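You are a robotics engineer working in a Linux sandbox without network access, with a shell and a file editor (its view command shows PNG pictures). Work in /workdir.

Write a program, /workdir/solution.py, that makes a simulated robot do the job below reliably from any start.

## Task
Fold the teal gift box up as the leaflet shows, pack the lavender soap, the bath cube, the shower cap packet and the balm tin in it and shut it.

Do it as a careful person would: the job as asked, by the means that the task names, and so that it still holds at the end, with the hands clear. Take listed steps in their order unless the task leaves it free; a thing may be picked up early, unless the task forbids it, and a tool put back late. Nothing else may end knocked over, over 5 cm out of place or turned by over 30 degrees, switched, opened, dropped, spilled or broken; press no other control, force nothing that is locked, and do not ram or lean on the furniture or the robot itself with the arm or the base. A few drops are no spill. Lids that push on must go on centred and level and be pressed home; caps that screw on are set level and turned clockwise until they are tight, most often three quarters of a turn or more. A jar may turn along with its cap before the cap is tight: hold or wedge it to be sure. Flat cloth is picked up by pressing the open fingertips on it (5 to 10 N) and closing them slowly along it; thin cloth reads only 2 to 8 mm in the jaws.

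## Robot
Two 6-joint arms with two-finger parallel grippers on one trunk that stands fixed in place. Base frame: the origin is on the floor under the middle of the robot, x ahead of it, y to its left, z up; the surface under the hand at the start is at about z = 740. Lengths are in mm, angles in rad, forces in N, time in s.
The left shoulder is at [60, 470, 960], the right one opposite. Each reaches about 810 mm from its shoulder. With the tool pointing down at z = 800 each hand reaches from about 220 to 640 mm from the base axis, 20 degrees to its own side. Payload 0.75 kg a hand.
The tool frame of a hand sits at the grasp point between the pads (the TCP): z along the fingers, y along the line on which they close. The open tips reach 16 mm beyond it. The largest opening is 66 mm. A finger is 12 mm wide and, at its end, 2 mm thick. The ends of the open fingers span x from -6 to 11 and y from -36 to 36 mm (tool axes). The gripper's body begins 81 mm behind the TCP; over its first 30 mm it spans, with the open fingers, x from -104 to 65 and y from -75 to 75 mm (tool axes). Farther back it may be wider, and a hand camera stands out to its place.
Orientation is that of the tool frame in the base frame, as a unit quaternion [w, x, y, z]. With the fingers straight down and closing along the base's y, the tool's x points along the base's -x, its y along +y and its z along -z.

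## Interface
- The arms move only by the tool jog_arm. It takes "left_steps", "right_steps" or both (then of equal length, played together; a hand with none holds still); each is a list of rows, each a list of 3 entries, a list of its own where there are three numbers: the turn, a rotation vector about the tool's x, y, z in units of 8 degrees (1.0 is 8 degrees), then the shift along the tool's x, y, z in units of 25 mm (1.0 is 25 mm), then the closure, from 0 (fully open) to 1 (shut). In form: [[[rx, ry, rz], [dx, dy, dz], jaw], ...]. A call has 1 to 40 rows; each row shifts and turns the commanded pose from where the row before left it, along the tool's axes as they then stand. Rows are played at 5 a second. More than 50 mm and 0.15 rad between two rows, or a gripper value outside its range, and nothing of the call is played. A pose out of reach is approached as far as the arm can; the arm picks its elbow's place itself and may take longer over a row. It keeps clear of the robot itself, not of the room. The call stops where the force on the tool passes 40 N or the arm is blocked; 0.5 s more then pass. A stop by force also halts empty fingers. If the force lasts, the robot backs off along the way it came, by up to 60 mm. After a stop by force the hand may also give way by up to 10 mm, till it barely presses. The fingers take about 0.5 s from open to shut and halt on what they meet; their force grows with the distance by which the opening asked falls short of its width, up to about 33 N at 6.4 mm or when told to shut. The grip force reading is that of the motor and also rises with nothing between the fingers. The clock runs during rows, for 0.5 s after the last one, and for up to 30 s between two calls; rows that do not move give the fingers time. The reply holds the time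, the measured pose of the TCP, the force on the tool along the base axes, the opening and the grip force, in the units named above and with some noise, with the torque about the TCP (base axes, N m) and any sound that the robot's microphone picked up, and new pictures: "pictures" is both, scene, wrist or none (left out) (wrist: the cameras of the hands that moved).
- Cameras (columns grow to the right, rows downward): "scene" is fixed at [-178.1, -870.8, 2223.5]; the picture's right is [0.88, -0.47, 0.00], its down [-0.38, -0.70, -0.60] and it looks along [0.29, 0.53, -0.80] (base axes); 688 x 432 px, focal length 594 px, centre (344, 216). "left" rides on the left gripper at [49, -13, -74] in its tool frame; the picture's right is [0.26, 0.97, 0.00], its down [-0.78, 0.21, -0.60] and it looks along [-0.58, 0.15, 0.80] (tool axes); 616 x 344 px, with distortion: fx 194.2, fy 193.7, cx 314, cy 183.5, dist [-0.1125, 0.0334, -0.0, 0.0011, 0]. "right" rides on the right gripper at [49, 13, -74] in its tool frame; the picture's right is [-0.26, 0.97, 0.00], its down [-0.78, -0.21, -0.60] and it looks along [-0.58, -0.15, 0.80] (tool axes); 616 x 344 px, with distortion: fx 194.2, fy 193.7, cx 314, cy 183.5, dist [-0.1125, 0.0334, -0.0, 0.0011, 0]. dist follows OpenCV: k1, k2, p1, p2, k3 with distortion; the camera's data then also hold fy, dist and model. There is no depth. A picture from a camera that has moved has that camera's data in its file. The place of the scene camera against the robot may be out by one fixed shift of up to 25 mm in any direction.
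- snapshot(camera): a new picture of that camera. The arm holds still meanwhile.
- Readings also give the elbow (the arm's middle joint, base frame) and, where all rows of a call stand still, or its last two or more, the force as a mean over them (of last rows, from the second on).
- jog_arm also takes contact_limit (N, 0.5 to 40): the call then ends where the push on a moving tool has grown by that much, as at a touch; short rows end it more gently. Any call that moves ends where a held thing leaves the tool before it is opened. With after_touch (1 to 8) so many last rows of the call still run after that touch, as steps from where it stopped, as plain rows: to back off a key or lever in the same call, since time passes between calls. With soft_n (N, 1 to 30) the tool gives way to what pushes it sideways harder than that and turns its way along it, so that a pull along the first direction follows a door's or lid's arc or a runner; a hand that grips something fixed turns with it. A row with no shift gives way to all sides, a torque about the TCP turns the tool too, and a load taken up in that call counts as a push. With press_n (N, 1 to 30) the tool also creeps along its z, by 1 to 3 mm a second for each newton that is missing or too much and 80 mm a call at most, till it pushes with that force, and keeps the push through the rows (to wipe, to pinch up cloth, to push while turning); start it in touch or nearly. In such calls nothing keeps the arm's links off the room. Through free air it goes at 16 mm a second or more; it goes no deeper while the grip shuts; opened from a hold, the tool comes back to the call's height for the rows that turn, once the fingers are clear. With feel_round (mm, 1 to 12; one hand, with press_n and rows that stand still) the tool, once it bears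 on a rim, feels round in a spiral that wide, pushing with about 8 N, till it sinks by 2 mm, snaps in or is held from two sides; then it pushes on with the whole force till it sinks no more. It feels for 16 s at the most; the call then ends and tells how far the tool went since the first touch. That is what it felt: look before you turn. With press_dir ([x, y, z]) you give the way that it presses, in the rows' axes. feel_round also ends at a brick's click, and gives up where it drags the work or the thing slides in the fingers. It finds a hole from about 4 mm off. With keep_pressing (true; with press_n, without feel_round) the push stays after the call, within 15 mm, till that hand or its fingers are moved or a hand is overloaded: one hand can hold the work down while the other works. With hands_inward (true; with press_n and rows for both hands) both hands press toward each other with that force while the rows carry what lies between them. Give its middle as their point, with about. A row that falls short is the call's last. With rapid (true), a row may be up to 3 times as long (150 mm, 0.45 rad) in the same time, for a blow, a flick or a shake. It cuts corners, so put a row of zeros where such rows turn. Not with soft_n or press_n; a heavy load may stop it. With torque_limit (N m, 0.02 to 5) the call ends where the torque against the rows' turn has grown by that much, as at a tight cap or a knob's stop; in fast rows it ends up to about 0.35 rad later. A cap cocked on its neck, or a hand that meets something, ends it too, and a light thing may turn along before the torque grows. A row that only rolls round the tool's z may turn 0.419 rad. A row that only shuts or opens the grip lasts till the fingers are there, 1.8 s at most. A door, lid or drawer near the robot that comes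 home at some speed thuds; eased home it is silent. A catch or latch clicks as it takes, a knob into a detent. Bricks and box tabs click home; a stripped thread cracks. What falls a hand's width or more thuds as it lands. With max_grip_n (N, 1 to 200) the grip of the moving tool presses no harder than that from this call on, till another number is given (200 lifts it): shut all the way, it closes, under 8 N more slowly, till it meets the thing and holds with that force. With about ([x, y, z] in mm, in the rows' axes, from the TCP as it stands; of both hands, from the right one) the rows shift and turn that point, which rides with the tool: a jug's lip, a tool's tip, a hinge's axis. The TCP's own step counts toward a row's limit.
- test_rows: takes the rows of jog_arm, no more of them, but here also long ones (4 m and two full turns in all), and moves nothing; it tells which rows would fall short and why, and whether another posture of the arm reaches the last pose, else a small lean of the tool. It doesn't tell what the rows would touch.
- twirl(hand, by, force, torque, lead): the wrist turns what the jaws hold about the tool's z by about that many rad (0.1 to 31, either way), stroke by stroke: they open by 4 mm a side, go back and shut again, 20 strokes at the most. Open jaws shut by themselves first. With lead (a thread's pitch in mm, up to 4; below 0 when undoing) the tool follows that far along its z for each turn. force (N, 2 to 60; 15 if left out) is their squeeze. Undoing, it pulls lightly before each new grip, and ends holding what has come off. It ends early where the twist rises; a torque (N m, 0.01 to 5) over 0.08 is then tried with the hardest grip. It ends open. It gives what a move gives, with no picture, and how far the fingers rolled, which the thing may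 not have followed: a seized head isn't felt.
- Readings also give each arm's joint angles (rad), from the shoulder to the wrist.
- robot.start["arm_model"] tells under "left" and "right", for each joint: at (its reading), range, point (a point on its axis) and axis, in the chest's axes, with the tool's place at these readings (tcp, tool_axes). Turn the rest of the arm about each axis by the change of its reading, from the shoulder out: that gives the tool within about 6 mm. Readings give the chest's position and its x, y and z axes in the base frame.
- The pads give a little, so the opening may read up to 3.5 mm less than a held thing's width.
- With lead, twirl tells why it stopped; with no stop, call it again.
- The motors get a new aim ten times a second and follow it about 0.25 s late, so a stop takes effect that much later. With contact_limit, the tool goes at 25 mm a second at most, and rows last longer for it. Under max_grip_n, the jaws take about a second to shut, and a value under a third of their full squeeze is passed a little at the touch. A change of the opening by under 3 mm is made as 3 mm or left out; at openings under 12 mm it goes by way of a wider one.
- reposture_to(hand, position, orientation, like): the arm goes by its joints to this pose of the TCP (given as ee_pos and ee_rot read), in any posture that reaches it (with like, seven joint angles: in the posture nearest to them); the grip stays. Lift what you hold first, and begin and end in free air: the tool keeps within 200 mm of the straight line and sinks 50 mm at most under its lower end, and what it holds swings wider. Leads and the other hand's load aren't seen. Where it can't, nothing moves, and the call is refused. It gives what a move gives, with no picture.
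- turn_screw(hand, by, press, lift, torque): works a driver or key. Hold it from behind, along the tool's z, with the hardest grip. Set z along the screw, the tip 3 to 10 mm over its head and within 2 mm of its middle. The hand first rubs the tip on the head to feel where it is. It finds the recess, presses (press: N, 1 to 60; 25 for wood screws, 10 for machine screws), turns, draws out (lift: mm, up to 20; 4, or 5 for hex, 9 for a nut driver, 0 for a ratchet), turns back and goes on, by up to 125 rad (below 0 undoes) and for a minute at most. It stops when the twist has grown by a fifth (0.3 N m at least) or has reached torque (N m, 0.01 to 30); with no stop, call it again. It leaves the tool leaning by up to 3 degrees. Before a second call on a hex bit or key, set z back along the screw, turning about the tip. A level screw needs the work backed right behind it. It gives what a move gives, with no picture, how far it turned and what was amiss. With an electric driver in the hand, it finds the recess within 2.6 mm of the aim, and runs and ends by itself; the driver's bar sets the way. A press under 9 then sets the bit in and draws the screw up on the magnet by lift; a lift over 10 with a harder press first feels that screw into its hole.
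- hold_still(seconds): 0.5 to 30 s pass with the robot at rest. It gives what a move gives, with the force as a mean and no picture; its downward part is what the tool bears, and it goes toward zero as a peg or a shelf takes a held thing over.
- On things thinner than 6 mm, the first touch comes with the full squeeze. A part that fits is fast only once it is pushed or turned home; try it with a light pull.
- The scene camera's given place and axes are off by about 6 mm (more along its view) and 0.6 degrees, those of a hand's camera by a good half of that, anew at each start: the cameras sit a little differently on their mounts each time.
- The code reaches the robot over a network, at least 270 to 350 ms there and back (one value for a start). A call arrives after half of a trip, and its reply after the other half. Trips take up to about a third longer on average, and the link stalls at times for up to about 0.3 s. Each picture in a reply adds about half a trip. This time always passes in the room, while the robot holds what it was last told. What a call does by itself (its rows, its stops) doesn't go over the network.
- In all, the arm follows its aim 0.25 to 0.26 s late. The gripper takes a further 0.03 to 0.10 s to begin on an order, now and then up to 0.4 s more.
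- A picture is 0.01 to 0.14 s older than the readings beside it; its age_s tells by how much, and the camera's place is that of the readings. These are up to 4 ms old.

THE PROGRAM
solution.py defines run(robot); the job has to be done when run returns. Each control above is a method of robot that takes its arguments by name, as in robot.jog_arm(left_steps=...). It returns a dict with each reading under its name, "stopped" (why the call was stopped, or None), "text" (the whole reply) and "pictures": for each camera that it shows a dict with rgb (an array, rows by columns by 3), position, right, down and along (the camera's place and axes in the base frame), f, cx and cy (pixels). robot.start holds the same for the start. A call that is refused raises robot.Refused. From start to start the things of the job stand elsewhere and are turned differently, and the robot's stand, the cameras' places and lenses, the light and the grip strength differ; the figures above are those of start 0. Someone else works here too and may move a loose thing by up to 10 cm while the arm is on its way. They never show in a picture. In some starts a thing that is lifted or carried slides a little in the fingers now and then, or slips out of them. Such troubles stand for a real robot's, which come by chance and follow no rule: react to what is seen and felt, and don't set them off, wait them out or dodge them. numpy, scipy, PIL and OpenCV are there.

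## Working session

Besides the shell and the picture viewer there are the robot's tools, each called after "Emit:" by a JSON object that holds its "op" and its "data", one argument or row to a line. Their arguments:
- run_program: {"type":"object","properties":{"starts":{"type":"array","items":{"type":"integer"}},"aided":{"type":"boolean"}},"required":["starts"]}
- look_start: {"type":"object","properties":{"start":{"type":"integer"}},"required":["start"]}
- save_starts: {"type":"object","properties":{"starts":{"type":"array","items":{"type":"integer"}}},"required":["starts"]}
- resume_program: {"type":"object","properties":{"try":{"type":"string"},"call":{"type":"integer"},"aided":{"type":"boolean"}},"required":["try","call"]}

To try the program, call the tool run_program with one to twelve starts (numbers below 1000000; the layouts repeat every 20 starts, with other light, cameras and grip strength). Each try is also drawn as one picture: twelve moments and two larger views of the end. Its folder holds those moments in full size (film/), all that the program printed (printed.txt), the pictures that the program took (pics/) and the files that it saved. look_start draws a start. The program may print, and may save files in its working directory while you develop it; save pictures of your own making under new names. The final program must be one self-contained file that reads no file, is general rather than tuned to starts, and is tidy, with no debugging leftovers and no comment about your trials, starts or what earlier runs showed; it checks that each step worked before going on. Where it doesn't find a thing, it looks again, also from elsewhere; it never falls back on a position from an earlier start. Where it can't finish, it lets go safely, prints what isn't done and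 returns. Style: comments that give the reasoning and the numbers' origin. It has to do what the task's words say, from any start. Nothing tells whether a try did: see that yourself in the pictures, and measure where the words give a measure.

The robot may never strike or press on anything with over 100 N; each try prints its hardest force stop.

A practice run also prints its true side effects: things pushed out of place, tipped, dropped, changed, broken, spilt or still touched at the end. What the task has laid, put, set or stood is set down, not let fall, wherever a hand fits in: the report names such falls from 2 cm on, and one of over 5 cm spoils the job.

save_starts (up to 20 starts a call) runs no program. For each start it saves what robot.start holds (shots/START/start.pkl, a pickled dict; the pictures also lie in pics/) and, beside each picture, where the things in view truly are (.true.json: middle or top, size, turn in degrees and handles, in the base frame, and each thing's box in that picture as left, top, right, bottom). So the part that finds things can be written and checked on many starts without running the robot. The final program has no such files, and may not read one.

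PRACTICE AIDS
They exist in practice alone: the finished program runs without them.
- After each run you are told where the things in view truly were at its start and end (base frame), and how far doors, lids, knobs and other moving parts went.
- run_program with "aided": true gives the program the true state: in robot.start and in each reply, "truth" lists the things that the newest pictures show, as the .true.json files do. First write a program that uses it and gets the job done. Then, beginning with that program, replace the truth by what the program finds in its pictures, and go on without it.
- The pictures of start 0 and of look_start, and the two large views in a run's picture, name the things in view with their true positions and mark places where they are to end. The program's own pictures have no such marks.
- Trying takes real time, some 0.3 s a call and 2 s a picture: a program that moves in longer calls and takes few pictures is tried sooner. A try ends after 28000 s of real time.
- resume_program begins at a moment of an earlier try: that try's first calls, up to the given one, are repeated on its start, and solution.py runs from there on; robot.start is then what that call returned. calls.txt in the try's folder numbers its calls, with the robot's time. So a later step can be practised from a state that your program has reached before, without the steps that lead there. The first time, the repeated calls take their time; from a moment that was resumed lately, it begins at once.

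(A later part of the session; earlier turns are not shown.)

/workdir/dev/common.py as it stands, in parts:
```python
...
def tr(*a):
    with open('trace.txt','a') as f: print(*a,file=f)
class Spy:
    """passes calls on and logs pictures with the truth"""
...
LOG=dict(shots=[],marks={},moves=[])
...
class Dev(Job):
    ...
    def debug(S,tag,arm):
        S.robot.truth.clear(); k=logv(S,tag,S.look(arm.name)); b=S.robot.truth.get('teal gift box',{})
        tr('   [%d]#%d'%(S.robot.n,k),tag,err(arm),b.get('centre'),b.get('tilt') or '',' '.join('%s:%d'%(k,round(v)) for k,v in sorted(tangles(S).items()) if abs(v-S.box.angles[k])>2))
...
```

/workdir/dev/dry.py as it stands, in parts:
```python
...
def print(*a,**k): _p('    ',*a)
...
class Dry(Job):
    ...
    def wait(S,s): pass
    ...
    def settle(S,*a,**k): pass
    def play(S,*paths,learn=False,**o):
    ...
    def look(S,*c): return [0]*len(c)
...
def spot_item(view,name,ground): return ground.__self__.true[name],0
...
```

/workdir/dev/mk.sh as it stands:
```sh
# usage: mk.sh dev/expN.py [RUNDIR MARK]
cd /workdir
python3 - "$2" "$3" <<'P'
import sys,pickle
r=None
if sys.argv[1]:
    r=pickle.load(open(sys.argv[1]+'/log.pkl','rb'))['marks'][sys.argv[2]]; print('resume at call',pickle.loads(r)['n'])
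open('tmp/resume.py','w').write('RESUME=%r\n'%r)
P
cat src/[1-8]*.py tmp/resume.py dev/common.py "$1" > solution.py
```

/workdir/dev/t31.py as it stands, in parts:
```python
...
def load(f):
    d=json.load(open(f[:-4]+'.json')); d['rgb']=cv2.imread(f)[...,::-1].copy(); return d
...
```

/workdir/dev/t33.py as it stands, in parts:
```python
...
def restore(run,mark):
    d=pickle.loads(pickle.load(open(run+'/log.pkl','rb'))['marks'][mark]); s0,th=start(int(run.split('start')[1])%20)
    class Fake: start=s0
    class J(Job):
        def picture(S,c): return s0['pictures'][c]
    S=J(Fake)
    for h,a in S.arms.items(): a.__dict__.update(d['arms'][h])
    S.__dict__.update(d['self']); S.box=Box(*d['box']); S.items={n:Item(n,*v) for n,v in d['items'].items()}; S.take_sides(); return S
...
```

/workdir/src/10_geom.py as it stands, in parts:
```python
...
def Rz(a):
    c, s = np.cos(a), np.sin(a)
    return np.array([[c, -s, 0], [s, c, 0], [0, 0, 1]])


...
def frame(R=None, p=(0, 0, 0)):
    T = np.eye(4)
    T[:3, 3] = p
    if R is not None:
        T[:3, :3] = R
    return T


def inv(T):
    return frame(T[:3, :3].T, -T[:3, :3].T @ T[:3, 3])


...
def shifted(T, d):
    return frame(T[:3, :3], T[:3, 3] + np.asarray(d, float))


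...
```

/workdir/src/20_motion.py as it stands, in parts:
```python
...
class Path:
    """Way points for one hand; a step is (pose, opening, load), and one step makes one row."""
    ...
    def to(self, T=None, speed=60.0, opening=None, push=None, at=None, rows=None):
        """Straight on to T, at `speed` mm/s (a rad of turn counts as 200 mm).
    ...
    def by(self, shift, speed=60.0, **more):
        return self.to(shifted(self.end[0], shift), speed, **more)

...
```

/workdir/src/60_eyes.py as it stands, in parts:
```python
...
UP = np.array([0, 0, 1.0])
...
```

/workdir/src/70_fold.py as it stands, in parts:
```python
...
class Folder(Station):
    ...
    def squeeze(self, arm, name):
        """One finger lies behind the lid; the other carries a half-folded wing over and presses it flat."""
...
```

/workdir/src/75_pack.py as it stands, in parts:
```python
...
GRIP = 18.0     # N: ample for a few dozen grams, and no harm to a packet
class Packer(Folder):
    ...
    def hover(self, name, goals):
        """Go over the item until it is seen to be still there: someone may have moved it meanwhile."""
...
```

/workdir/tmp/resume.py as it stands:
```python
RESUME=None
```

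Emit:
{"op": "run_program", "data": {
  "starts": [24,48,69,90,111,133],
  "aided": true
}}

```text
start 24: the program ran to its end; ended at 1874 s after 571 calls; force stops 0; side effects: none; picture: runs/053_start24/film.png
truly, at the start (base frame, mm): teal gift box middle [348.0, -30.0, 741.0], turned -155.0 degrees; lavender soap middle [408.0, 293.0, 751.0], turned -60.0 degrees; teal gift box inside top [348.0, -31.0, 742.0], turned -155.0 degrees; bath cube middle [229.0, -271.0, 752.0], turned -79.0 degrees; shower cap packet middle [476.0, -436.0, 749.0], turned 6.0 degrees; balm tin middle [285.0, 288.0, 750.0], turned 125.0 degrees; teal gift box back wall middle [393.0, -125.0, 741.0], turned to -0.0 degrees (shut 90.0, open 0.0); teal gift box lid middle [436.0, -218.0, 741.0], turned to 0.0 degrees (shut 90.0, open 0.0); teal gift box right lid wing middle [335.0, -269.0, 741.0], turned to 0.0 degrees (shut 90.0, open 0.0); teal gift box right back ear middle [282.0, -176.0, 741.0], turned to 0.0 degrees (shut 90.0, open 0.0); teal gift box lid flap middle [477.0, -307.0, 741.0], turned to 0.0 degrees (shut 90.0, open 0.0); teal gift box left lid wing middle [540.0, -173.0, 741.0], turned to 0.0 degrees (shut 90.0, open 0.0); teal gift box left back ear middle [503.0, -73.0, 741.0], turned to 0.0 degrees (shut 90.0, open 0.0); teal gift box right side middle [237.0, -81.0, 741.0], turned to 0.0 degrees (shut 90.0, open 0.0); teal gift box inner wall middle [279.0, 117.0, 741.0], turned to -0.0 degrees (shut 90.0, open 0.0); teal gift box wall top middle [291.0, 92.0, 741.0], turned to -0.0 degrees (shut 90.0, open 0.0)
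truly, at the end (base frame, mm): teal gift box wall top middle [385.0, 141.0, 793.0], turned to 83.9 degrees (shut 90.0, open 0.0); teal gift box front wall middle [385.0, 144.0, 767.0], turned to 89.5 degrees (shut 90.0, open 0.0); teal gift box lid flap middle [385.0, 135.0, 776.0], turned to 89.2 degrees (shut 90.0, open 0.0); teal gift box right lid wing middle [303.0, 56.0, 775.0], turned to 101.4 degrees (shut 90.0, open 0.0); teal gift box right side middle [295.0, 57.0, 767.0], turned to 89.2 degrees (shut 90.0, open 0.0); teal gift box lid middle [391.0, 59.0, 795.0], turned to 90.5 degrees (shut 90.0, open 0.0); teal gift box left side middle [487.0, 71.0, 767.0], turned to 89.2 degrees (shut 90.0, open 0.0); teal gift box back wall middle [397.0, -16.0, 767.0], turned to 87.8 degrees (shut 90.0, open 0.0)
truly, parts that move: teal gift box back wall turns from 90 (shut) to 0 (open) degrees: -0 at the start, -2 to 90.5 on the way, 87.8 at the end; teal gift box lid turns from 90 (shut) to 0 (open) degrees: 0 at the start, -2.6 to 90.5 on the way, 90.5 at the end; teal gift box right lid wing turns from 90 (shut) to 0 (open) degrees: 0 at the start, 0 to 172 on the way, 101.4 at the end; teal gift box right back ear turns from 90 (shut) to 0 (open) degrees: 0 at the start, -33.1 to 156 on the way, 91.6 at the end; teal gift box lid flap turns from 90 (shut) to 0 (open) degrees: 0 at the start, -2.4 to 135.7 on the way, 89.2 at the end; teal gift box left lid wing turns from 90 (shut) to 0 (open) degrees: 0 at the start, -0.2 to 172 on the way, 101.3 at the end; teal gift box left back ear turns from 90 (shut) to 0 (open) degrees: 0 at the start, -22.5 to 153.9 on the way, 90.5 at the end; teal gift box right side turns from 90 (shut) to 0 (open) degrees: 0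 at the start, 0 to 151.1 on the way, 89.2 at the end
done

start 48: the program ran to its end; ended at 1760 s after 525 calls; force stops 0; side effects: none; picture: runs/053_start48/film.png
truly, at the start (base frame, mm): teal gift box middle [432.0, 86.0, 741.0], turned -169.0 degrees; lavender soap middle [612.0, 397.0, 751.0], turned -166.0 degrees; teal gift box inside top [432.0, 85.0, 742.0], turned -169.0 degrees; bath cube middle [534.0, -394.0, 752.0], turned -143.0 degrees; shower cap packet middle [660.0, -223.0, 749.0], turned 76.0 degrees; balm tin middle [584.0, 486.0, 750.0], turned 17.0 degrees; teal gift box wall top middle [407.0, 218.0, 741.0], turned to -0.0 degrees (shut 90.0, open 0.0); teal gift box inner wall middle [401.0, 246.0, 741.0], turned to -0.0 degrees (shut 90.0, open 0.0); teal gift box front wall middle [412.0, 190.0, 741.0], turned to -0.0 degrees (shut 90.0, open 0.0); teal gift box right front ear middle [292.0, 168.0, 741.0], turned to -0.0 degrees (shut 90.0, open 0.0); teal gift box right side middle [312.0, 63.0, 741.0], turned to 0.0 degrees (shut 90.0, open 0.0); teal gift box left front ear middle [531.0, 214.0, 741.0], turned to -0.0 degrees (shut 90.0, open 0.0); teal gift box left side middle [552.0, 110.0, 741.0], turned to 0.0 degrees (shut 90.0, open 0.0); teal gift box back wall middle [452.0, -17.0, 741.0], turned to -0.0 degrees (shut 90.0, open 0.0); teal gift box right back ear middle [332.0, -40.0, 741.0], turned to 0.0 degrees (shut 90.0, open 0.0); teal gift box left back ear middle [571.0, 6.0, 741.0], turned to 0.0 degrees (shut 90.0, open 0.0)
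truly, at the end (base frame, mm): teal gift box wall top middle [384.0, 135.0, 793.0], turned to 83.8 degrees (shut 90.0, open 0.0); teal gift box front wall middle [384.0, 137.0, 767.0], turned to 89.5 degrees (shut 90.0, open 0.0); teal gift box inner wall middle [385.0, 132.0, 768.0], turned to 95.4 degrees (shut 90.0, open 0.0); teal gift box right lid wing middle [304.0, 48.0, 775.0], turned to 101.5 degrees (shut 90.0, open 0.0); teal gift box lid middle [392.0, 52.0, 795.0], turned to 90.4 degrees (shut 90.0, open 0.0); teal gift box right side middle [296.0, 49.0, 767.0], turned to 90.3 degrees (shut 90.0, open 0.0); teal gift box back wall middle [399.0, -22.0, 767.0], turned to 87.8 degrees (shut 90.0, open 0.0)
truly, parts that move: teal gift box wall top turns from 90 (shut) to 0 (open) degrees: -0 at the start, -0 to 87.6 on the way, 83.8 at the end; teal gift box inner wall turns from 90 (shut) to 0 (open) degrees: -0 at the start, -0.2 to 139.3 on the way, 95.4 at the end; teal gift box front wall turns from 90 (shut) to 0 (open) degrees: -0 at the start, -0.2 to 90.5 on the way, 89.5 at the end; teal gift box right front ear turns from 90 (shut) to 0 (open) degrees: -0 at the start, -26.2 to 147.4 on the way, 89.6 at the end; teal gift box right side turns from 90 (shut) to 0 (open) degrees: 0 at the start, 0 to 148.8 on the way, 90.3 at the end; teal gift box left front ear turns from 90 (shut) to 0 (open) degrees: -0 at the start, -20.8 to 146.7 on the way, 89.6 at the end; teal gift box left side turns from 90 (shut) to 0 (open) degrees: 0 at the start, 0 to 146.6 on the way, 89.4 at the end; teal gift box back wall turns from 90 (shut) to 0 (open) degrees: -0 at the start, -1.5 to 90.5 on the way, 87.8 at the end
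Trying again: the fingers missed the bath cube
done

start 69: the program ran to its end; ended at 1864 s after 571 calls; force stops 0; side effects: gift balm was dropped, not set down; balm tin was let fall 5 cm into its place; picture: runs/053_start69/film.png
truly, at the start (base frame, mm): teal gift box middle [443.0, -15.0, 741.0], turned 168.0 degrees; lavender soap middle [413.0, 381.0, 751.0], turned -66.0 degrees; teal gift box inside top [442.0, -17.0, 742.0], turned 168.0 degrees; bath cube middle [396.0, -425.0, 752.0], turned 48.0 degrees; shower cap packet middle [590.0, -416.0, 749.0], turned -23.0 degrees; balm tin middle [573.0, 213.0, 750.0], turned -42.0 degrees; teal gift box right back ear middle [302.0, -93.0, 741.0], turned to 0.0 degrees (shut 90.0, open 0.0); teal gift box right lid wing middle [289.0, -199.0, 741.0], turned to 0.0 degrees (shut 90.0, open 0.0); teal gift box back wall middle [421.0, -119.0, 741.0], turned to -0.0 degrees (shut 90.0, open 0.0); teal gift box lid middle [400.0, -219.0, 741.0], turned to 0.0 degrees (shut 90.0, open 0.0); teal gift box right side middle [323.0, 10.0, 741.0], turned to 0.0 degrees (shut 90.0, open 0.0); teal gift box lid flap middle [380.0, -315.0, 741.0], turned to 0.0 degrees (shut 90.0, open 0.0); teal gift box left lid wing middle [510.0, -245.0, 741.0], turned to 0.0 degrees (shut 90.0, open 0.0); teal gift box left back ear middle [540.0, -143.0, 741.0], turned to 0.0 degrees (shut 90.0, open 0.0); teal gift box right front ear middle [345.0, 114.0, 741.0], turned to -0.0 degrees (shut 90.0, open 0.0); teal gift box left side middle [562.0, -40.0, 741.0], turned to 0.0 degrees (shut 90.0, open 0.0)
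truly, at the end (base frame, mm): teal gift box wall top middle [403.0, 139.0, 793.0], turned to 84.8 degrees (shut 90.0, open 0.0); teal gift box lid flap middle [402.0, 133.0, 776.0], turned to 89.1 degrees (shut 90.0, open 0.0); teal gift box front wall middle [403.0, 141.0, 767.0], turned to 89.5 degrees (shut 90.0, open 0.0); teal gift box inner wall middle [402.0, 136.0, 768.0], turned to 94.4 degrees (shut 90.0, open 0.0); teal gift box right side middle [304.0, 65.0, 767.0], turned to 90.0 degrees (shut 90.0, open 0.0); teal gift box lid middle [400.0, 56.0, 795.0], turned to 90.5 degrees (shut 90.0, open 0.0); teal gift box left lid wing middle [489.0, 58.0, 775.0], turned to 101.4 degrees (shut 90.0, open 0.0); teal gift box back wall middle [398.0, -19.0, 767.0], turned to 87.7 degrees (shut 90.0, open 0.0); teal gift box left side middle [496.0, 59.0, 767.0], turned to 90.0 degrees (shut 90.0, open 0.0)
truly, parts that move: teal gift box right back ear turns from 90 (shut) to 0 (open) degrees: 0 at the start, -27.7 to 156.7 on the way, 91.3 at the end; teal gift box right lid wing turns from 90 (shut) to 0 (open) degrees: 0 at the start, 0 to 172 on the way, 101.5 at the end; teal gift box back wall turns from 90 (shut) to 0 (open) degrees: -0 at the start, -3.4 to 90.5 on the way, 87.7 at the end; teal gift box lid turns from 90 (shut) to 0 (open) degrees: 0 at the start, -2.4 to 90.5 on the way, 90.5 at the end; teal gift box right side turns from 90 (shut) to 0 (open) degrees: 0 at the start, 0 to 149.6 on the way, 90 at the end; teal gift box lid flap turns from 90 (shut) to 0 (open) degrees: 0 at the start, -3 to 133.9 on the way, 89.1 at the end; teal gift box left lid wing turns from 90 (shut) to 0 (open) degrees: 0 at the start, -0.2 to 172 on the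 way, 101.4 at the end; teal gift box left back ear turns from 90 (shut) to 0 (open) degrees: 0 at the start, -31 to 154.5 on the way, 91.2 at the end
The balm tin has slipped out of the fingers.
Trying again: the bath cube lies where no hand can take it
done

start 90: the program ran to its end; ended at 2704 s after 883 calls; force stops 6, the hardest at 40 N; side effects: none; picture: runs/053_start90/film.png
truly, at the start (base frame, mm): teal gift box middle [396.0, 4.0, 741.0], turned 151.0 degrees; lavender soap middle [509.0, 259.0, 751.0], turned -6.0 degrees; teal gift box inside top [396.0, 3.0, 742.0], turned 151.0 degrees; bath cube middle [337.0, -371.0, 752.0], turned -155.0 degrees; shower cap packet middle [407.0, -378.0, 749.0], turned -5.0 degrees; balm tin middle [316.0, 335.0, 750.0], turned 165.0 degrees; teal gift box right front ear middle [341.0, 156.0, 741.0], turned to -0.0 degrees (shut 90.0, open 0.0); teal gift box right side middle [289.0, 63.0, 741.0], turned to 0.0 degrees (shut 90.0, open 0.0); teal gift box front wall middle [447.0, 97.0, 741.0], turned to -0.0 degrees (shut 90.0, open 0.0); teal gift box wall top middle [461.0, 122.0, 741.0], turned to -0.0 degrees (shut 90.0, open 0.0); teal gift box inner wall middle [475.0, 146.0, 741.0], turned to -0.0 degrees (shut 90.0, open 0.0); teal gift box lid middle [296.0, -177.0, 741.0], turned to 0.0 degrees (shut 90.0, open 0.0); teal gift box back wall middle [345.0, -88.0, 741.0], turned to -0.0 degrees (shut 90.0, open 0.0); teal gift box right lid wing middle [195.0, -126.0, 741.0], turned to 0.0 degrees (shut 90.0, open 0.0); teal gift box right back ear middle [239.0, -29.0, 741.0], turned to 0.0 degrees (shut 90.0, open 0.0); teal gift box lid flap middle [248.0, -263.0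, 741.0], turned to 0.0 degrees (shut 90.0, open 0.0)
truly, at the end (base frame, mm): teal gift box middle [389.0, 39.0, 741.0], turned 179.0 degrees; lavender soap middle [549.0, 450.0, 751.0], turned 0.0 degrees; teal gift box inside top [389.0, 38.0, 742.0], turned 179.0 degrees; bath cube middle [317.0, -507.0, 752.0], turned 179.0 degrees; shower cap packet middle [419.0, -507.0, 749.0], turned 0.0 degrees; teal gift box lid flap middle [384.0, -267.0, 741.0], turned to 0.1 degrees (shut 90.0, open 0.0); teal gift box right lid wing middle [272.0, -170.0, 741.0], turned to 0.2 degrees (shut 90.0, open 0.0); teal gift box lid middle [385.0, -169.0, 741.0], turned to 0.0 degrees (shut 90.0, open 0.0); teal gift box wall top middle [391.0, 116.0, 793.0], turned to 86.5 degrees (shut 90.0, open 0.0); teal gift box front wall middle [391.0, 119.0, 767.0], turned to 89.5 degrees (shut 90.0, open 0.0); teal gift box inner wall middle [391.0, 114.0, 768.0], turned to 92.7 degrees (shut 90.0, open 0.0); teal gift box left lid wing middle [498.0, -175.0, 741.0], turned to 0.2 degrees (shut 90.0, open 0.0); teal gift box back wall middle [387.0, -67.0, 741.0], turned to -0.0 degrees (shut 90.0, open 0.0); teal gift box left back ear middle [456.0, -39.0, 767.0], turned to 90.5 degrees (shut 90.0, open 0.0); teal gift box left side middle [486.0, 37.0, 767.0], turned to 89.2 degrees (shut 90.0, open 0.0)
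truly, parts that move: teal gift box right front ear turns from 90 (shut) to 0 (open) degrees: -0 at the start, -27.7 to 147.3 on the way, 89.6 at the end; teal gift box right side turns from 90 (shut) to 0 (open) degrees: 0 at the start, 0 to 149.6 on the way, 91.4 at the end; teal gift box front wall turns from 90 (shut) to 0 (open) degrees: -0 at the start, -0.2 to 90.6 on the way, 89.5 at the end; teal gift box wall top turns from 90 (shut) to 0 (open) degrees: -0 at the start, -0 to 90.3 on the way, 86.5 at the end; teal gift box inner wall turns from 90 (shut) to 0 (open) degrees: -0 at the start, -0.1 to 125.9 on the way, 92.7 at the end; teal gift box lid turns from 90 (shut) to 0 (open) degrees: 0 at the start, -0.7 to 0.3 on the way, 0 at the end; teal gift box back wall turns from 90 (shut) to 0 (open) degrees: -0 at the start, -2.2 to 1.1 on the way, -0 at the end; teal gift box right lid wing turns from 90 (shut) to 0 (open) degrees: 0 at the start, 0 to 0.8 on the way, 0.2 at the end
Trying again: a move was cut short: stopped in row 5 (right hand): the force on the tool passed its limit at 40 N (the readings are from after the stop); the commanded pose is now the measured one
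Trying again: a move was cut short: stopped in row 5 (right hand): the force on the tool passed its limit at 40 N (the readings are from after the stop); the commanded pose is now the measured one
Trying again: a move was cut short: stopped in row 5 (right hand): the force on the tool passed its limit at 40 N (the readings are from after the stop); the commanded pose is now the measured one
Trying again: a move was cut short: stopped in row 6 (right hand): the force on the tool passed its limit at 40 N (the readings are from after the stop); the commanded pose is now the measured one
Trying again: a move was cut short: stopped in row 5 (right hand): the force on the tool passed its limit at 40 N (the readings are from after the stop); the commanded pose is now the measured one
Trying again: a move was cut short: stopped in row 6 (right hand): the force on the tool passed its limit at 40 N (the readings are from after the stop); the commanded pose is now the measured one
NOT DONE the inner wall is not locked

start 111: the program ran to its end; ended at 1825 s after 547 calls; force stops 0; side effects: none; picture: runs/053_start111/film.png
truly, at the start (base frame, mm): teal gift box middle [445.0, 64.0, 741.0], turned -178.0 degrees; lavender soap middle [521.0, 374.0, 751.0], turned 173.0 degrees; teal gift box inside top [445.0, 63.0, 742.0], turned -178.0 degrees; bath cube middle [625.0, -328.0, 752.0], turned 15.0 degrees; shower cap packet middle [288.0, -282.0, 749.0], turned -9.0 degrees; balm tin middle [421.0, 403.0, 750.0], turned 82.0 degrees; teal gift box inner wall middle [440.0, 226.0, 741.0], turned to -0.0 degrees (shut 90.0, open 0.0); teal gift box wall top middle [441.0, 198.0, 741.0], turned to -0.0 degrees (shut 90.0, open 0.0); teal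 gift box front wall middle [442.0, 170.0, 741.0], turned to -0.0 degrees (shut 90.0, open 0.0); teal gift box right front ear middle [320.0, 167.0, 741.0], turned to -0.0 degrees (shut 90.0, open 0.0); teal gift box right lid wing middle [338.0, -150.0, 741.0], turned to 0.0 degrees (shut 90.0, open 0.0); teal gift box right back ear middle [326.0, -44.0, 741.0], turned to 0.0 degrees (shut 90.0, open 0.0); teal gift box lid middle [451.0, -143.0, 741.0], turned to 0.0 degrees (shut 90.0, open 0.0); teal gift box back wall middle [448.0, -42.0, 741.0], turned to -0.0 degrees (shut 90.0, open 0.0); teal gift box left front ear middle [564.0, 174.0, 741.0], turned to -0.0 degrees (shut 90.0, open 0.0); teal gift box right side middle [323.0, 61.0, 741.0], turned to 0.0 degrees (shut 90.0, open 0.0)
truly, at the end (base frame, mm): teal gift box wall top middle [383.0, 129.0, 793.0], turned to 84.6 degrees (shut 90.0, open 0.0); teal gift box front wall middle [383.0, 131.0, 767.0], turned to 89.5 degrees (shut 90.0, open 0.0); teal gift box lid flap middle [383.0, 123.0, 775.0], turned to 88.9 degrees (shut 90.0, open 0.0); teal gift box right lid wing middle [298.0, 46.0, 775.0], turned to 101.4 degrees (shut 90.0, open 0.0); teal gift box lid middle [387.0, 46.0, 795.0], turned to 90.8 degrees (shut 90.0, open 0.0); teal gift box right side middle [290.0, 47.0, 767.0], turned to 89.2 degrees (shut 90.0, open 0.0); teal gift box back wall middle [391.0, -29.0, 767.0], turned to 87.8 degrees (shut 90.0, open 0.0); teal gift box left side middle [483.0, 57.0, 767.0], turned to 89.2 degrees (shut 90.0, open 0.0)
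truly, parts that move: teal gift box inner wall turns from 90 (shut) to 0 (open) degrees: -0 at the start, -0 to 135.9 on the way, 94.6 at the end; teal gift box wall top turns from 90 (shut) to 0 (open) degrees: -0 at the start, -0.3 to 88.3 on the way, 84.6 at the end; teal gift box front wall turns from 90 (shut) to 0 (open) degrees: -0 at the start, -0.4 to 90.5 on the way, 89.5 at the end; teal gift box right front ear turns from 90 (shut) to 0 (open) degrees: -0 at the start, -27.7 to 147.3 on the way, 89.6 at the end; teal gift box right lid wing turns from 90 (shut) to 0 (open) degrees: 0 at the start, -0.2 to 172 on the way, 101.4 at the end; teal gift box right back ear turns from 90 (shut) to 0 (open) degrees: 0 at the start, -27.7 to 155 on the way, 91.4 at the end; teal gift box lid turns from 90 (shut) to 0 (open) degrees: 0 at the start, -2.8 to 90.8 on the way, 90.8 at the end; teal gift box back wall turns from 90 (shut) to 0 (open) degrees: -0 at the start, -2.3 to 90.5 on the way, 87.8 at the end
Trying again: the fingers missed the bath cube
done

start 133: the program ran to its end; ended at 1820 s after 566 calls; force stops 0; side effects: none; picture: runs/053_start133/film.png
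truly, at the start (base frame, mm): teal gift box middle [472.0, 1.0, 741.0], turned 175.0 degrees; lavender soap middle [483.0, 269.0, 751.0], turned -26.0 degrees; teal gift box inside top [472.0, 0.0, 742.0], turned 175.0 degrees; bath cube middle [317.0, -373.0, 752.0], turned 131.0 degrees; shower cap packet middle [415.0, -399.0, 749.0], turned -119.0 degrees; balm tin middle [401.0, 378.0, 750.0], turned 128.0 degrees; teal gift box right front ear middle [361.0, 118.0, 741.0], turned to -0.0 degrees (shut 90.0, open 0.0); teal gift box right side middle [351.0, 12.0, 741.0], turned to 0.0 degrees (shut 90.0, open 0.0); teal gift box front wall middle [482.0, 106.0, 741.0], turned to -0.0 degrees (shut 90.0, open 0.0); teal gift box wall top middle [484.0, 135.0, 741.0], turned to -0.0 degrees (shut 90.0, open 0.0); teal gift box inner wall middle [487.0, 162.0, 741.0], turned to -0.0 degrees (shut 90.0, open 0.0); teal gift box right back ear middle [342.0, -93.0, 741.0], turned to 0.0 degrees (shut 90.0, open 0.0); teal gift box right lid wing middle [341.0, -199.0, 741.0], turned to 0.0 degrees (shut 90.0, open 0.0); teal gift box lid middle [453.0, -206.0, 741.0], turned to 0.0 degrees (shut 90.0, open 0.0); teal gift box back wall middle [463.0, -104.0, 741.0], turned to -0.0 degrees (shut 90.0, open 0.0); teal gift box lid flap middle [445.0, -303.0, 741.0], turned to 0.0 degrees (shut 90.0, open 0.0)
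truly, at the end (base frame, mm): teal gift box middle [412.0, 83.0, 741.0], turned -141.0 degrees; lavender soap middle [544.0, 451.0, 751.0], turned 0.0 degrees; teal gift box inside top [413.0, 82.0, 742.0], turned -141.0 degrees; bath cube middle [318.0, -509.0, 752.0], turned 91.0 degrees; shower cap packet middle [417.0, -509.0, 749.0], turned -179.0 degrees; balm tin middle [412.0, 512.0, 750.0], turned 151.0 degrees; teal gift box wall top middle [363.0, 144.0, 793.0], turned to 85.5 degrees (shut 90.0, open 0.0); teal gift box front wall middle [362.0, 146.0, 767.0], turned to 89.5 degrees (shut 90.0, open 0.0); teal gift box inner wall middle [365.0, 142.0, 768.0], turned to 93.7 degrees (shut 90.0, open 0.0); teal gift box right lid wing middle [455.0, -112.0, 830.0], turned to 99.5 degrees (shut 90.0, open 0.0); teal gift box left side middle [487.0, 144.0, 767.0], turned to 89.0 degrees (shut 90.0, open 0.0); teal gift box lid flap middle [580.0, -124.0, 867.0], turned to 10.2 degrees (shut 90.0, open 0.0); teal gift box right side middle [337.0, 23.0, 767.0], turned to 89.0 degrees (shut 90.0, open 0.0); teal gift box right back ear middle [406.0, -19.0, 767.0], turned to 92.8 degrees (shut 90.0, open 0.0); teal gift box lid middle [529.0, -62.0, 811.0], turned to -1.7 degrees (shut 90.0, open 0.0); teal gift box left back ear middle [513.0, 67.0, 767.0], turned to 91.0 degrees (shut 90.0, open 0.0)
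truly, parts that move: teal gift box right front ear turns from 90 (shut) to 0 (open) degrees: -0 at the start, -27.7 to 147.4 on the way, 89.6 at the end; teal gift box right side turns from 90 (shut) to 0 (open) degrees: 0 at the start, 0 to 149.4 on the way, 89 at the end; teal gift box front wall turns from 90 (shut) to 0 (open) degrees: -0 at the start, -0.2 to 90.5 on the way, 89.5 at the end; teal gift box wall top turns from 90 (shut) to 0 (open) degrees: -0 at the start, -0 to 87.8 on the way, 85.5 at the end; teal gift box inner wall turns from 90 (shut) to 0 (open) degrees: -0 at the start, -0 to 130.5 on the way, 93.7 at the end; teal gift box right back ear turns from 90 (shut) to 0 (open) degrees: 0 at the start, -27.7 to 157.1 on the way, 92.8 at the end; teal gift box right lid wing turns from 90 (shut) to 0 (open) degrees: 0 at the start, 0 to 169.2 on the way, 99.5 at the end; teal gift box lid turns from 90 (shut) to 0 (open) degrees: 0 at the start, -3.2 to 13.8 on the way, -1.7 at the end
Trying again: the fingers missed the lavender soap
Trying again: the right hand cannot reach [ 608. -153.  914.]
Trying again: the right hand cannot reach [ 611. -151.  908.]
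Trying again: the right hand cannot reach [ 611. -150.  907.]
Trying again: the right hand cannot reach [ 609. -152.  908.]
Trying again: the right hand cannot reach [ 610. -149.  905.]
Trying again: the right hand cannot reach [ 609. -148.  903.]
NOT DONE the flap is not in
```

```bash
cd /workdir && for s in 69; do echo == $s; sed -n '/mark flap/,$p' runs/053_start$s/trace.txt | cut -c1-170; done; echo == 90; sed -n '/mark front/,$p' runs/053_start90/trace.txt | cut -c1-200 | head -30; echo == 133;  sed -n '/mark inner/,$p' runs/053_start133/trace.txt | cut -c1-200 | head -20; for s in 48 111 133; do echo == $s; grep -B4 -A5 MISHAP runs/053_start$s/trace.txt | head -11 | cut -c1-150; done
```

```text
== 69
== mark flap call 439 t 1464.6
   #44 spot soap left [413. 512. 740.] m0.9  err [-12.4   3. ] 1
[454]#45 v2 392,62,173 !off [-10.3   1.2] tilt 0 
   #46 spot soap left [425.  29. 742.] m3.0  err [-7.9 -1.3] -3
   #47 spot cube right [ 413. -513.  740.] m1.2  err [-4.9  0.1] 1
[470]#48 v2 391,61,172 !off [-10.6   0.5] tilt 0 
   #49 spot cube right [363. 105. 742.] m1.2  err [-10.1   4.1] 1
   #50 spot tin left [543. 450. 740.] m0.4  err [-11.2   3. ] 13
   STOP 478 stopped in row 35 (left hand): the held thing left the tool; the commanded pose is now the measured one
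[487]#51 v3 392,62,172 !off [-9.8  2. ] tilt 0 
   #52 spot tin left [433.  83. 742.] m0.4  err [-9.1  0.4] -13
   #53 spot soap left [423.  28. 742.] m1.6  err [-9.9 -1.4] 0
   #54 spot cube left [362.  89. 742.] m3.7  err [-10.5 -12. ] -31
   #55 spot cap left
   #56 spot cube right [362. 104. 742.] m2.2  err [-11.5   3. ] -30
   #57 spot cap right
   #58 spot cap left
   #59 spot cap right [ 582. -410.  740.] m3.0  err [-8.3  6. ] 8
   MISHAP 496
[506]#60 v3 392,62,172 !off [-10.2   2.4] tilt 0 
   #61 spot cube left [363. 105. 742.] m0.5  err [-10.4   4.2] -1
   #62 spot tin left [432.  85. 742.] m0.4  err [-9.6  2.4] -5
[520]#63 v2 391,63,173 !off [-10.6   2.6] tilt 0 
   #64 spot tin left [431.  87. 742.] m0.4  err [-10.4   2.5] 4
   #65 spot cap right [ 582. -412.  740.] m0.8  err [-7.6  3.8] 1
[536]#66 v3 391,59,172 !off [-11.4  -0.8] tilt 0 
   #67 spot cap right [351.  33. 742.] m0.7  err [-10.7   2.1] -1
== mark pack call 537 t 1718.2
[551]#68 v4 390,62,179 !off [-9.6  2.8] tilt 0 lid:50 back:90 flap:79
[568]#69 v3 391,64,179 !off [-9.2  2.3] tilt 0 lid:87(!90) back:92(!88) flap:83(!89)
== mark shut call 569 t 1857.6
== 90
== mark front call 292 t 923.3
[303]#32 v3 394,53,179 !off [-8.  -1.7] tilt 0 inner:69 front:35
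   SOUND 321 click, click
   STOP 321 stopped in row 5 (right hand): the force on the tool passed its limit at 40 N (the readings are from after the
   MISHAP 321
[339]#33 v5 396,38,179 !off [ -7.1 -13.5] tilt 0 front:78(!90) inner:98(!93) top:0(!86)
[362]#34 v2 394,42,178 !off [-10.1  -1.2] tilt 0 front:90 top:34(!88) inner:80(!91)
   STOP 380 stopped in row 5 (right hand): the force on the tool passed its limit at 40 N (the readings are from after the
   MISHAP 380
[398]#35 v5 398,41,178 !off [-6.4 -0.4] tilt 0 front:90 inner:56(!94) top:34(!85)
[421]#36 v2 393,41,178 !off [-10.1  -1.5] tilt 0 front:90 top:33(!87) inner:80(!92)
[444]#37 v2 391,41,177 !off [-9.7 -1.4] tilt 0 front:90 top:33(!87) inner:80(!92)
[467]#38 v2 391,41,177 !off [-9.8 -1.3] tilt 0 front:91 top:33(!87) inner:80(!92)
[490]#39 v2 390,41,177 !off [-9.9 -0.5] tilt 0 front:90 top:33(!88) inner:80(!92)
[513]#40 v2 389,41,177 !off [-9.6 -1.1] tilt 0 front:90 top:34(!88) inner:80(!92)
[536]#41 v2 389,41,177 !off [-9.2 -0.5] tilt 0 front:90 top:34(!88) inner:80(!92)
[559]#42 v2 388,41,177 !off [-9.5 -1. ] tilt 0 front:90 top:34(!88) inner:80(!92)
[582]#43 v2 387,40,178 !off [-10.   -0.8] tilt 0 front:90 top:33(!88) inner:80(!91)
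[605]#44 v2 386,39,178 !off [-9.3 -0.3] tilt 0 front:90 top:33(!88) inner:80(!91)
   STOP 623 stopped in row 5 (right hand): the force on the tool passed its limit at 40 N (the readings are from after the
   MISHAP 623
[642]#45 v5 388,37,179 !off [-7.9 -1.9] tilt 0 front:89 inner:56(!92) top:33(!87)
[665]#46 v2 385,37,178 !off [-9.6 -1.3] tilt 0 front:90 top:33(!88) inner:80(!92)
[688]#47 v2 384,37,178 !off [-10.   -1.5] tilt 0 front:90 top:34(!88) inner:80(!91)
   STOP 706 stopped in row 6 (right hand): the force on the tool passed its limit at 40 N (the readings are from after the
   MISHAP 706
[726]#48 v5 386,37,179 !off [-6.5 -0.3] tilt 0 front:89 inner:57(!93) top:34(!86)
[749]#49 v2 383,38,178 !off [-9.1 -1.3] tilt 0 front:91 top:34(!88) inner:80(!91)
[772]#50 v2 382,38,178 !off [-9.5 -0.6] tilt 0 front:90 top:33(!89) inner:80(!90)
[795]#51 v2 380,38,179 !off [-9.8 -1.4] tilt 0 front:90 top:33(!89) inner:80(!90)
== 133
== mark inner call 366 t 1141.6
[385]#39 v4 394,53,179 !off [-6.  -3.1] tilt 0 flap:15
[393]#40 v2 390,50,179 !off [-10.5  -6.1] tilt 0 back:38 lid:0 flap:17
== mark back call 394 t 1248.5
[403]#41 v3 393,56,178 !off [-5.8  0.1] tilt 0 wing-:65 back:37 lid:-0 flap:8
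   STOP 406 stopped in row 19 (right hand): the held thing left the tool; the commanded pose is now the measured one
[422]#42 v5 398,48,-180 !off [-6.9 -3.3] tilt 0 wing-:102 back:39 lid:-2 flap:11
== mark wingF call 423 t 1357.9
[430]#43 v2 402,49,180 !off [-3.1 -0.8] tilt 0 wing+:65 back:36 lid:-3 flap:10
[443]#44 v4 405,53,-168 !off [-5.9 -2.4] tilt 0 wing+:66 back:39 lid:-2 flap:11
[455]#45 v4 409,58,-157 !off [-5.1 -2.1] tilt 0 wing+:66 back:38 lid:-1 flap:11
[466]#46 v4 412,63,-147 !off [-4.5 -2.6] tilt 0 wing+:66 back:38 lid:-1 flap:11
[476]#47 v3 412,68,-141 !off [-4.9 -2.2] tilt 0 wing+:100 back:38 lid:-3 flap:13
== mark wingN call 477 t 1567.7
   MISHAP 477
[491]#48 v4 413,75,-141 !off [-5.5 -3.1] tilt 0 flap:12 back:37
   MISHAP 495
[510]#49 v4 412,76,-141 !off [-4.9 -1.6] tilt 0 flap:12 back:36
   MISHAP 514
[524]#50 v3 409,72,-141 !off [-6.6 -6.8] tilt 0 flap:11 back:37
== 48
   #38 spot soap left [615. 393. 740.] m0.8  err [ 3.1 -3.8] -0
[422]#39 v4 396,57,178 !off [ 3.8 -4. ] tilt 0 
   #40 spot soap left [429.  34. 742.] m2.2  err [ 2.9 -2.9] -1
   #41 spot cube right [ 540. -450.  740.] m0.7  err [ 0.3 -2.6] -1
   MISHAP 429
[439]#42 v3 393,55,180 !off [ 0.9 -6.5] tilt 0 
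   #43 spot cube scene [ 568. -505.  740.] m1.3  err [-2.8 -1.8] -4
   #44 spot cube right [ 571. -506.  740.] m0.7  err [-0.1 -3.5] 0
[458]#45 v3 393,57,178 !off [ 0.6 -3.2] tilt 0 
   #46 spot cube right [359.  91. 742.] m0.7  err [ 1.4 -0.4] 1
== 111
   #5 spot tin left [421. 410. 740.] m0.3  err [0.1 6.8] -13
[58]#6 v3 448,71,-178 !off [3.3 6.7] tilt 0 
   #7 spot tin left [411. 513. 740.] m0.3  err [-1.   6.7] -5
   #8 spot cube right [ 633. -320.  740.] m0.5  err [7.8 8.4] 0
   MISHAP 69
[77]#9 v2 448,71,-178 !off [2.7 7.1] tilt 0 
   #10 spot cube scene [ 706. -290.  740.] m2.0  err [4.6 8.4] -25
   #11 spot cube right [ 708. -289.  740.] m0.6  err [7. 9.] 2
   #12 spot cube right [ 708. -289.  740.] m0.5  err [6.9 8.7] -0
[99]#13 v3 449,71,-178 !off [3.7 6.7] tilt 0 
== 133
   #10 spot cube right [ 310. -375.  740.] m0.7  err [-7.1 -1.9] -1
[87]#11 v3 467,-1,175 !off [-5.  -2.3] tilt 0 
   #12 spot cube right [ 310. -510.  740.] m0.8  err [-7.6 -1.5] -1
   #13 spot soap left [478. 267. 740.] m0.8  err [-4.5 -1.8] -0
   MISHAP 97
[105]#14 v2 467,-2,175 !off [-5.3 -2.9] tilt 0 
   #15 spot soap scene [409. 271. 740.] m2.5  err [ -9.2 -17.2] 22
   #16 spot soap left [414. 285. 740.] m1.1  err [-4.3 -2.9] -1
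[120]#17 v3 467,-2,175 !off [-5.4 -2.7] tilt 0 
   #18 spot soap left [539. 448. 740.] m0.8  err [-4.7 -2.6] 0
--
```

```bash
cd /workdir && cat dev/moves.py; python3 - <<'P'
import pickle,numpy as np
np.set_printoptions(precision=1,suppress=True,linewidth=200)
L=pickle.load(open('runs/053_start69/log.pkl','rb'))
for m in L['moves']:
    if 470<m['n']<522: print(m['n'],m['who'][:2],m['hand'][0],m['rows'],m['pose'][:3,3],m['miss'],np.round(m['width'],1),m['felt'])
P
sed -n 474,483p runs/053_start69/calls.txt | cut -c1-220; ls runs/053_start69 runs/053_start69/film
```

```text
import pickle,sys,numpy as np
np.set_printoptions(precision=0,suppress=True,linewidth=200)
for run in sys.argv[1:2]:
    M=pickle.load(open(run+'/log.pkl','rb'))['moves']
    for m in M:
        if len(sys.argv)>2 and not any(w in m['who'] for w in sys.argv[2:]): continue
        print(m['n'],m['hand'][0],'/'.join(m['who'][:2]),'q',np.degrees(m['want']),'err',(m['got']-m['want'])*1000,'way',m['way'],'miss',m['miss'],'F',m['load'][:3],'w%.0f'%m['width'][0])
471 ['go_over', 'park'] r 21 [ 288.  -330.3  959.4] [-2.  -0.3 -0.6] [65.9 66. ] [-5.  -1.1 -3.5]
473 ['go_over', 'hover'] l 18 [544.3 449.2 846.2] [-0.6  0.1  1.5] [65.9 66. ] [-3.   0.1 -1. ]
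475 ['move_item', 'pack'] l 6 [545.3 448.9 791.3] [0.4 0.2 1.6] [63. 62.] [-4.8 -0.5 -1.1]
476 ['settle', 'move_item'] l 1 [544.8 449.  790.8] [-0.1  0.3  1.1] [63. 62.] [-6.7  0.  -1.3]
477 ['move_item', 'pack'] l 10 [544.2 448.9 760.4] [-0.7  0.1  0.7] [37.8  0. ] [-8.7  0.3 -1.1]
479 ['carry', 'move_item'] l 6 [430.6  80.6 829.6] [ 0.5 -1.   1.8] [0.6 0. ] [-1.2  0.  -4.7]
480 ['move_item', 'pack'] l 10 [430.4  80.7 926.5] [ 0.1 -1.  13.7] [13.7 13.6] [ 0.6 -1.1 -0.1]
481 ['move_item', 'pack'] l 1 [430.7  80.7 926.3] [ 0.3 -1.  13.5] [65.9 66. ] [-1.6  1.6 -1.9]
484 ['go_over', 'see'] l 1 [430.8  80.8 927.5] [ 0.4 -1.  14.7] [65.9 66. ] [-8.5  8.6 -3.8]
486 ['go_over', 'see'] l 16 [377.8 155.2 855.3] [ 1.  -0.5  2.2] [65.9 66. ] [ 4.5 -2.1  0.5]
491 ['go_over', 'search'] l 15 [379.2 381.3 938.1] [-0.8  1.3 -1.9] [65.9 66. ] [-0.9  1.6 -2.3]
493 ['go_over', 'search'] r 1 [ 290.6 -329.5  962. ] [0.6 0.5 2. ] [65.9 66. ] [ 1.2  1.2 -1.1]
495 ['go_over', 'search'] r 8 [ 381.4 -380.8  940. ] [ 1.4 -0.8 -0. ] [65.9 66. ] [ 3.9  1.1 -0.6]
497 ['<lambda>', 'let_go'] l 6 [364.9 380.1 965.6] [-1.   0.1 -0.9] [65.9 66. ] [ 1.1 -0.8  0.2]
498 ['go_over', 'park'] l 7 [289.2 329.5 960.3] [-0.8 -0.5  0.3] [65.9 66. ] [ 1.  -1.   0.6]
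500 ['<lambda>', 'let_go'] r 6 [ 367.9 -379.7  967.1] [2.  0.3 0.6] [65.9 66. ] [4.4 2.6 0.7]
501 ['go_over', 'park'] r 7 [ 291.  -329.8  961.6] [1.  0.2 1.6] [65.9 66. ] [-2.6 -1.5 -2.7]
505 ['go_over', 'see'] l 24 [393.3  29.2 831. ] [-2.1  1.  -5.3] [65.9 66. ] [-4.8  7.6 -3.8]
510 ['go_over', 'hover'] l 9 [433.9  86.8 846.5] [ 0.7  0.9 -0.1] [65.9 66. ] [-3.   2.5 -0.5]
512 ['move_item', 'pack'] l 6 [432.5  87.6 793.6] [ 0.2 -0.3  2. ] [50. 50.] [-2.   2.3 -0.3]
513 ['settle', 'move_item'] l 1 [432.9  87.3 791.9] [ 0.6 -0.6  0.3] [50. 50.] [-2.4  2.8 -1.7]
514 ['move_item', 'pack'] l 10 [432.4  87.7 761.8] [ 0.1 -0.2  0.2] [38.4  0. ] [ 8.1 -8.   1.7]
515 ['carry', 'move_item'] l 7 [431.8  90.1 795.9] [ 0.1  0.2 -0.7] [38.4  0. ] [ 0.1 -0.2 -2.4]
516 ['carry', 'move_item'] l 6 [431.   90.3 762.2] [-0.7  0.5  1.6] [38.4  0. ] [-6.6  7.2 -0.8]
517 ['move_item', 'pack'] l 10 [432.2  90.1 845.7] [0.5 0.3 0.1] [51.4 51.4] [-2.8  3.  -2.5]
518 ['move_item', 'pack'] l 1 [431.9  89.7 846.8] [ 0.2 -0.2  1.2] [65.5 66. ] [-3.3  3.7 -2.6]
521 ['go_over', 'park'] l 20 [289.  329.5 960.5] [-1.  -0.5  0.5] [65.5 66. ] [-1.1 -1.4 -3.3]
474 1566.4 s snapshot
475 1569.5 s jog_arm
476 1571.1 s jog_arm
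477 1575.5 s jog_arm
478 1583.8 s jog_arm
479 1586.4 s jog_arm
480 1589.9 s jog_arm
481 1591.5 s jog_arm
482 1591.9 s snapshot
483 1592.4 s snapshot
runs/053_start69:
calls.txt
film
film.png
log.pkl
pics
printed.txt
solution.py
trace.txt

runs/053_start69/film:
00_0s.png
01_89s.png
02_224s.png
03_400s.png
04_677s.png
05_834s.png
06_1094s.png
07_1334s.png
08_1506s.png
09_1602s.png
10_1709s.png
11_1864s.png
```

```bash
cd /workdir && python3 - <<'P'
import pickle,numpy as np,glob
np.set_printoptions(precision=1,suppress=True,linewidth=200)
for r in sorted(glob.glob('runs/05[23]*')):
    L=pickle.load(open(r+'/log.pkl','rb')); M=L['moves']; out=[]
    items=[(s['tag'],s.get('item')) for s in L['shots']]
    for i,m in enumerate(M):
        if 'move_item' in m['who'] and m['width'][1]==0 and M[i-1]['width'][1]>0:
            j=i
            while j+1<len(M) and M[j+1]['width'][1]==0: j+=1
            out.append('%s%.0f:%.1f>%.1f'%(m['hand'][0],M[i-1]['width'][1],m['width'][0],M[j]['width'][0]))
    print(r[5:],*out)
P
cat runs/053_start69/printed.txt
```

```text
052_start1 r62:38.6>38.6 r56:33.1>33.1 l62:38.2>38.2 l66:0.0>0.0 l64:41.3>41.3 r56:33.1>33.1 l62:38.2>37.8 r62:38.6>38.6
052_start2 r62:38.5>38.5 l62:38.7>38.7 l64:41.3>41.3 r56:33.1>33.1 l62:38.0>38.0 r62:38.5>38.5
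052_start3 r62:38.6>38.6 r56:33.1>33.1 l64:41.3>41.3 r56:33.1>33.1 l62:37.9>37.9 r62:38.6>38.6
052_start4 r62:38.5>38.5 l64:41.2>41.2 l62:38.3>38.3
052_start5 l62:37.7>37.7 r56:33.2>33.2 l64:41.3>41.3 r62:38.6>38.6 l66:0.0>0.0 l64:41.3>41.3 r56:33.2>33.2 l62:37.7>37.7 r62:38.6>38.6
052_start7 l62:38.3>38.3 r62:38.6>38.6 l64:41.4>41.3 r56:33.2>33.2 l62:38.2>38.2 r62:38.6>38.6
053_start111 l62:38.0>38.0 r56:0.0>0.0 r56:33.1>33.1 r62:38.5>38.5 l64:41.2>41.2 r56:33.1>33.1 l62:37.8>37.8 r62:38.5>38.5
053_start133 r62:38.6>38.6 l62:38.6>38.6 r56:33.2>33.2 l64:0.0>0.0 l64:41.3>41.3
053_start24 r62:38.5>38.5 l64:41.4>41.4 l62:38.9>38.9 r56:32.9>32.9 l64:41.4>41.4 r56:33.7>33.7 l62:38.9>38.9 r62:38.5>38.5
053_start48 r56:33.1>33.1 r62:38.5>38.5 l64:41.3>41.3 r56:0.0>0.0 r56:33.1>33.1 l62:38.4>37.8 r62:38.6>38.6
053_start69 r56:33.2>33.2 l64:41.4>41.4 l62:37.0>37.0 l66:0.0>0.0 l64:41.4>41.4 r56:33.2>33.2 l62:37.8>0.6 l50:38.4>38.4 r62:38.6>38.6
053_start90 r62:38.6>38.6 r56:33.1>33.1 l62:37.8>37.8 l64:41.3>41.3
The balm tin has slipped out of the fingers.
Trying again: the bath cube lies where no hand can take it
done
```

View /workdir/runs/053_start69/film/09_1602s.png

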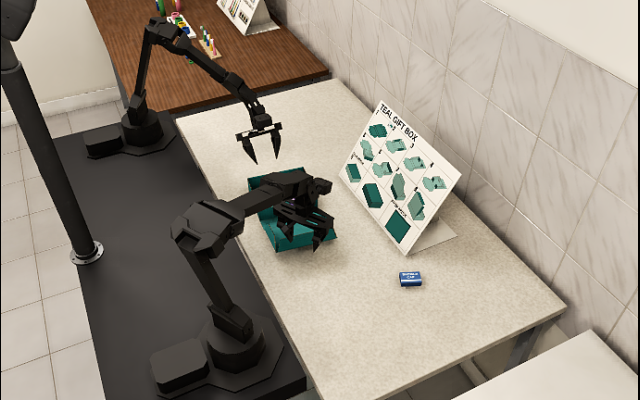

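```bash
cd /workdir
for r in runs/05[23]*; do echo -n "${r#runs/}: "; sed -n '/mark back/,/mark flap/p' $r/trace.txt | grep '^\[' | awk '{split($3,a,","); printf "%s ", a[3]}'; echo; done
python3 - <<'P'
import pickle,numpy as np,glob
np.set_printoptions(precision=0,suppress=True,linewidth=200)
for r in sorted(glob.glob('runs/05[23]*')):
    M=pickle.load(open(r+'/log.pkl','rb'))['moves']
    P=[m for m in M if 'press_tabs' in m['who'] and m['load'][2]<-7][:5]
    H=[m for m in M if 'hold_floor' in m['who'] and m['load'][2]<-7]
    print(r[5:],*['%.0f:%s/%.0f'%(-m['load'][2],m['felt'],m['miss'][2]) for m in P],'| floor',*['%s/%.1f'%(m['felt'],m['miss'][2]) for m in H[:2]])
P
cat > dev/e_tin.py <<'P'
def run(robot):
    S=Dev(Spy(robot)); S.restore()
    try:
        name='balm tin'; goals=[frame(Rz(y),(540,450,740)) for y in (0,np.pi)]
        arm,item,grasp,start,goal=S.hover(name,goals); T=start@grasp
        for dx in (0,-6,-3,3,6,9,-9,0):
            item=spot_item(*S.look(arm.name),name,S.ground)[0]; T=frame(T[:3,:3],T[:3,3]+np.r_[(item.place-start[:3,3])[:2],0]); start=item.pose
            U=T@frame(None,(dx,0,0))
            S.play(Path(arm).to(shifted(U,UP*30),opening=60),learn=True); S.settle(arm)
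            S.play(Path(arm).to(U,40).to(opening=0,rows=6),max_grip_n=GRIP); w=[arm.width]; e=(inv(U)@arm.pose)[:3,3]
            S.debug('held',arm)
            S.play(Path(arm).by(UP*8))
            for i in range(3): S.wait(5); w.append(arm.width)
            S.play(Path(arm).by(-UP*8,20)); S.play(Path(arm).to(opening=60,rows=1).wait(2).by(UP*85),max_grip_n=200)
            tr('dx',dx,'err',e,w)
    finally: pickle.dump(LOG,open('log.pkl','wb'))
P
sh dev/mk.sh dev/e_tin.py runs/053_start69 flap
```

```text
052_start1: 179 175 175 177 176 175 
052_start2: 178 176 177 176 176 
052_start3: 179 177 177 177 177 
052_start4: 
052_start5: 177 174 174 179 179 
052_start7: 3 4 5 5 6 
053_start111: 179 177 178 178 177 
053_start133: 178 -180 180 -168 -157 -147 -141 -141 -141 -141 -141 -141 
053_start24: 178 177 177 177 177 
053_start48: 177 177 177 178 179 
053_start69: 176 174 175 173 172 
053_start90: 
052_start1 8:[-2. -2.  6.]/3 16:[ 2.  8. 12.]/2 22:[ 4.  8. 20.]/-1 24:[ 3.  3. 23.]/-1 26:[ 7.  8. 24.]/-1 | floor [ 4. -8. 10.]/0.5
052_start2 8:[6. 7. 7.]/3 16:[ 7. 11. 16.]/0 22:[ 8. 10. 24.]/0 | floor [ 4. -8. 10.]/0.1
052_start3 8:[-0. -1. 10.]/2 16:[ 3.  5. 17.]/-1 22:[ 4.  7. 25.]/-1 | floor [ 0. -4. 11.]/0.4
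052_start4 | floor
052_start5 8:[3. 3. 4.]/4 16:[ 3.  6. 14.]/2 22:[ 7. 13. 19.]/-2 24:[ 6. 10. 24.]/-1 26:[ 2.  4. 28.]/-2 | floor [-0. -4. 11.]/0.8
052_start7 8:[-2.  4. 11.]/2 16:[ 4. -5. 17.]/1 22:[ 2. -6. 26.]/-1 | floor [ 1.  4. 11.]/0.2
053_start111 8:[ 3.  1. 10.]/2 16:[ 5.  5. 17.]/-0 22:[ 7.  7. 24.]/-1 | floor [ 2. -5. 10.]/-0.3
053_start133 8:[-3. -3. 11.]/2 16:[ 6. 10. 14.]/-1 22:[ 6.  9. 23.]/-2 | floor [  9. -12.  10.]/-0.2 [  9. -10.  10.]/-0.3
053_start24 8:[-3. -6. 12.]/2 16:[ 6. 10. 14.]/-1 22:[ 2.  2. 25.]/-2 | floor [  5. -10.  10.]/0.5
053_start48 8:[1. 4. 8.]/2 16:[ 7. 10. 15.]/0 22:[ 8. 12. 24.]/-1 24:[ 4.  6. 28.]/-1 26:[-0.  2. 33.]/-2 | floor [ 4. -9. 10.]/0.4
053_start69 8:[4. 5. 3.]/3 16:[ 7.  9. 13.]/3 22:[ 2.  3. 20.]/-0 | floor [  6. -12.   9.]/0.1
053_start90 8:[1. 3. 9.]/2 16:[ 6.  7. 16.]/-1 22:[ 6.  9. 23.]/-2 24:[ 2.  3. 28.]/-2 8:[0. 1. 8.]/-0 | floor
resume at call 439
```

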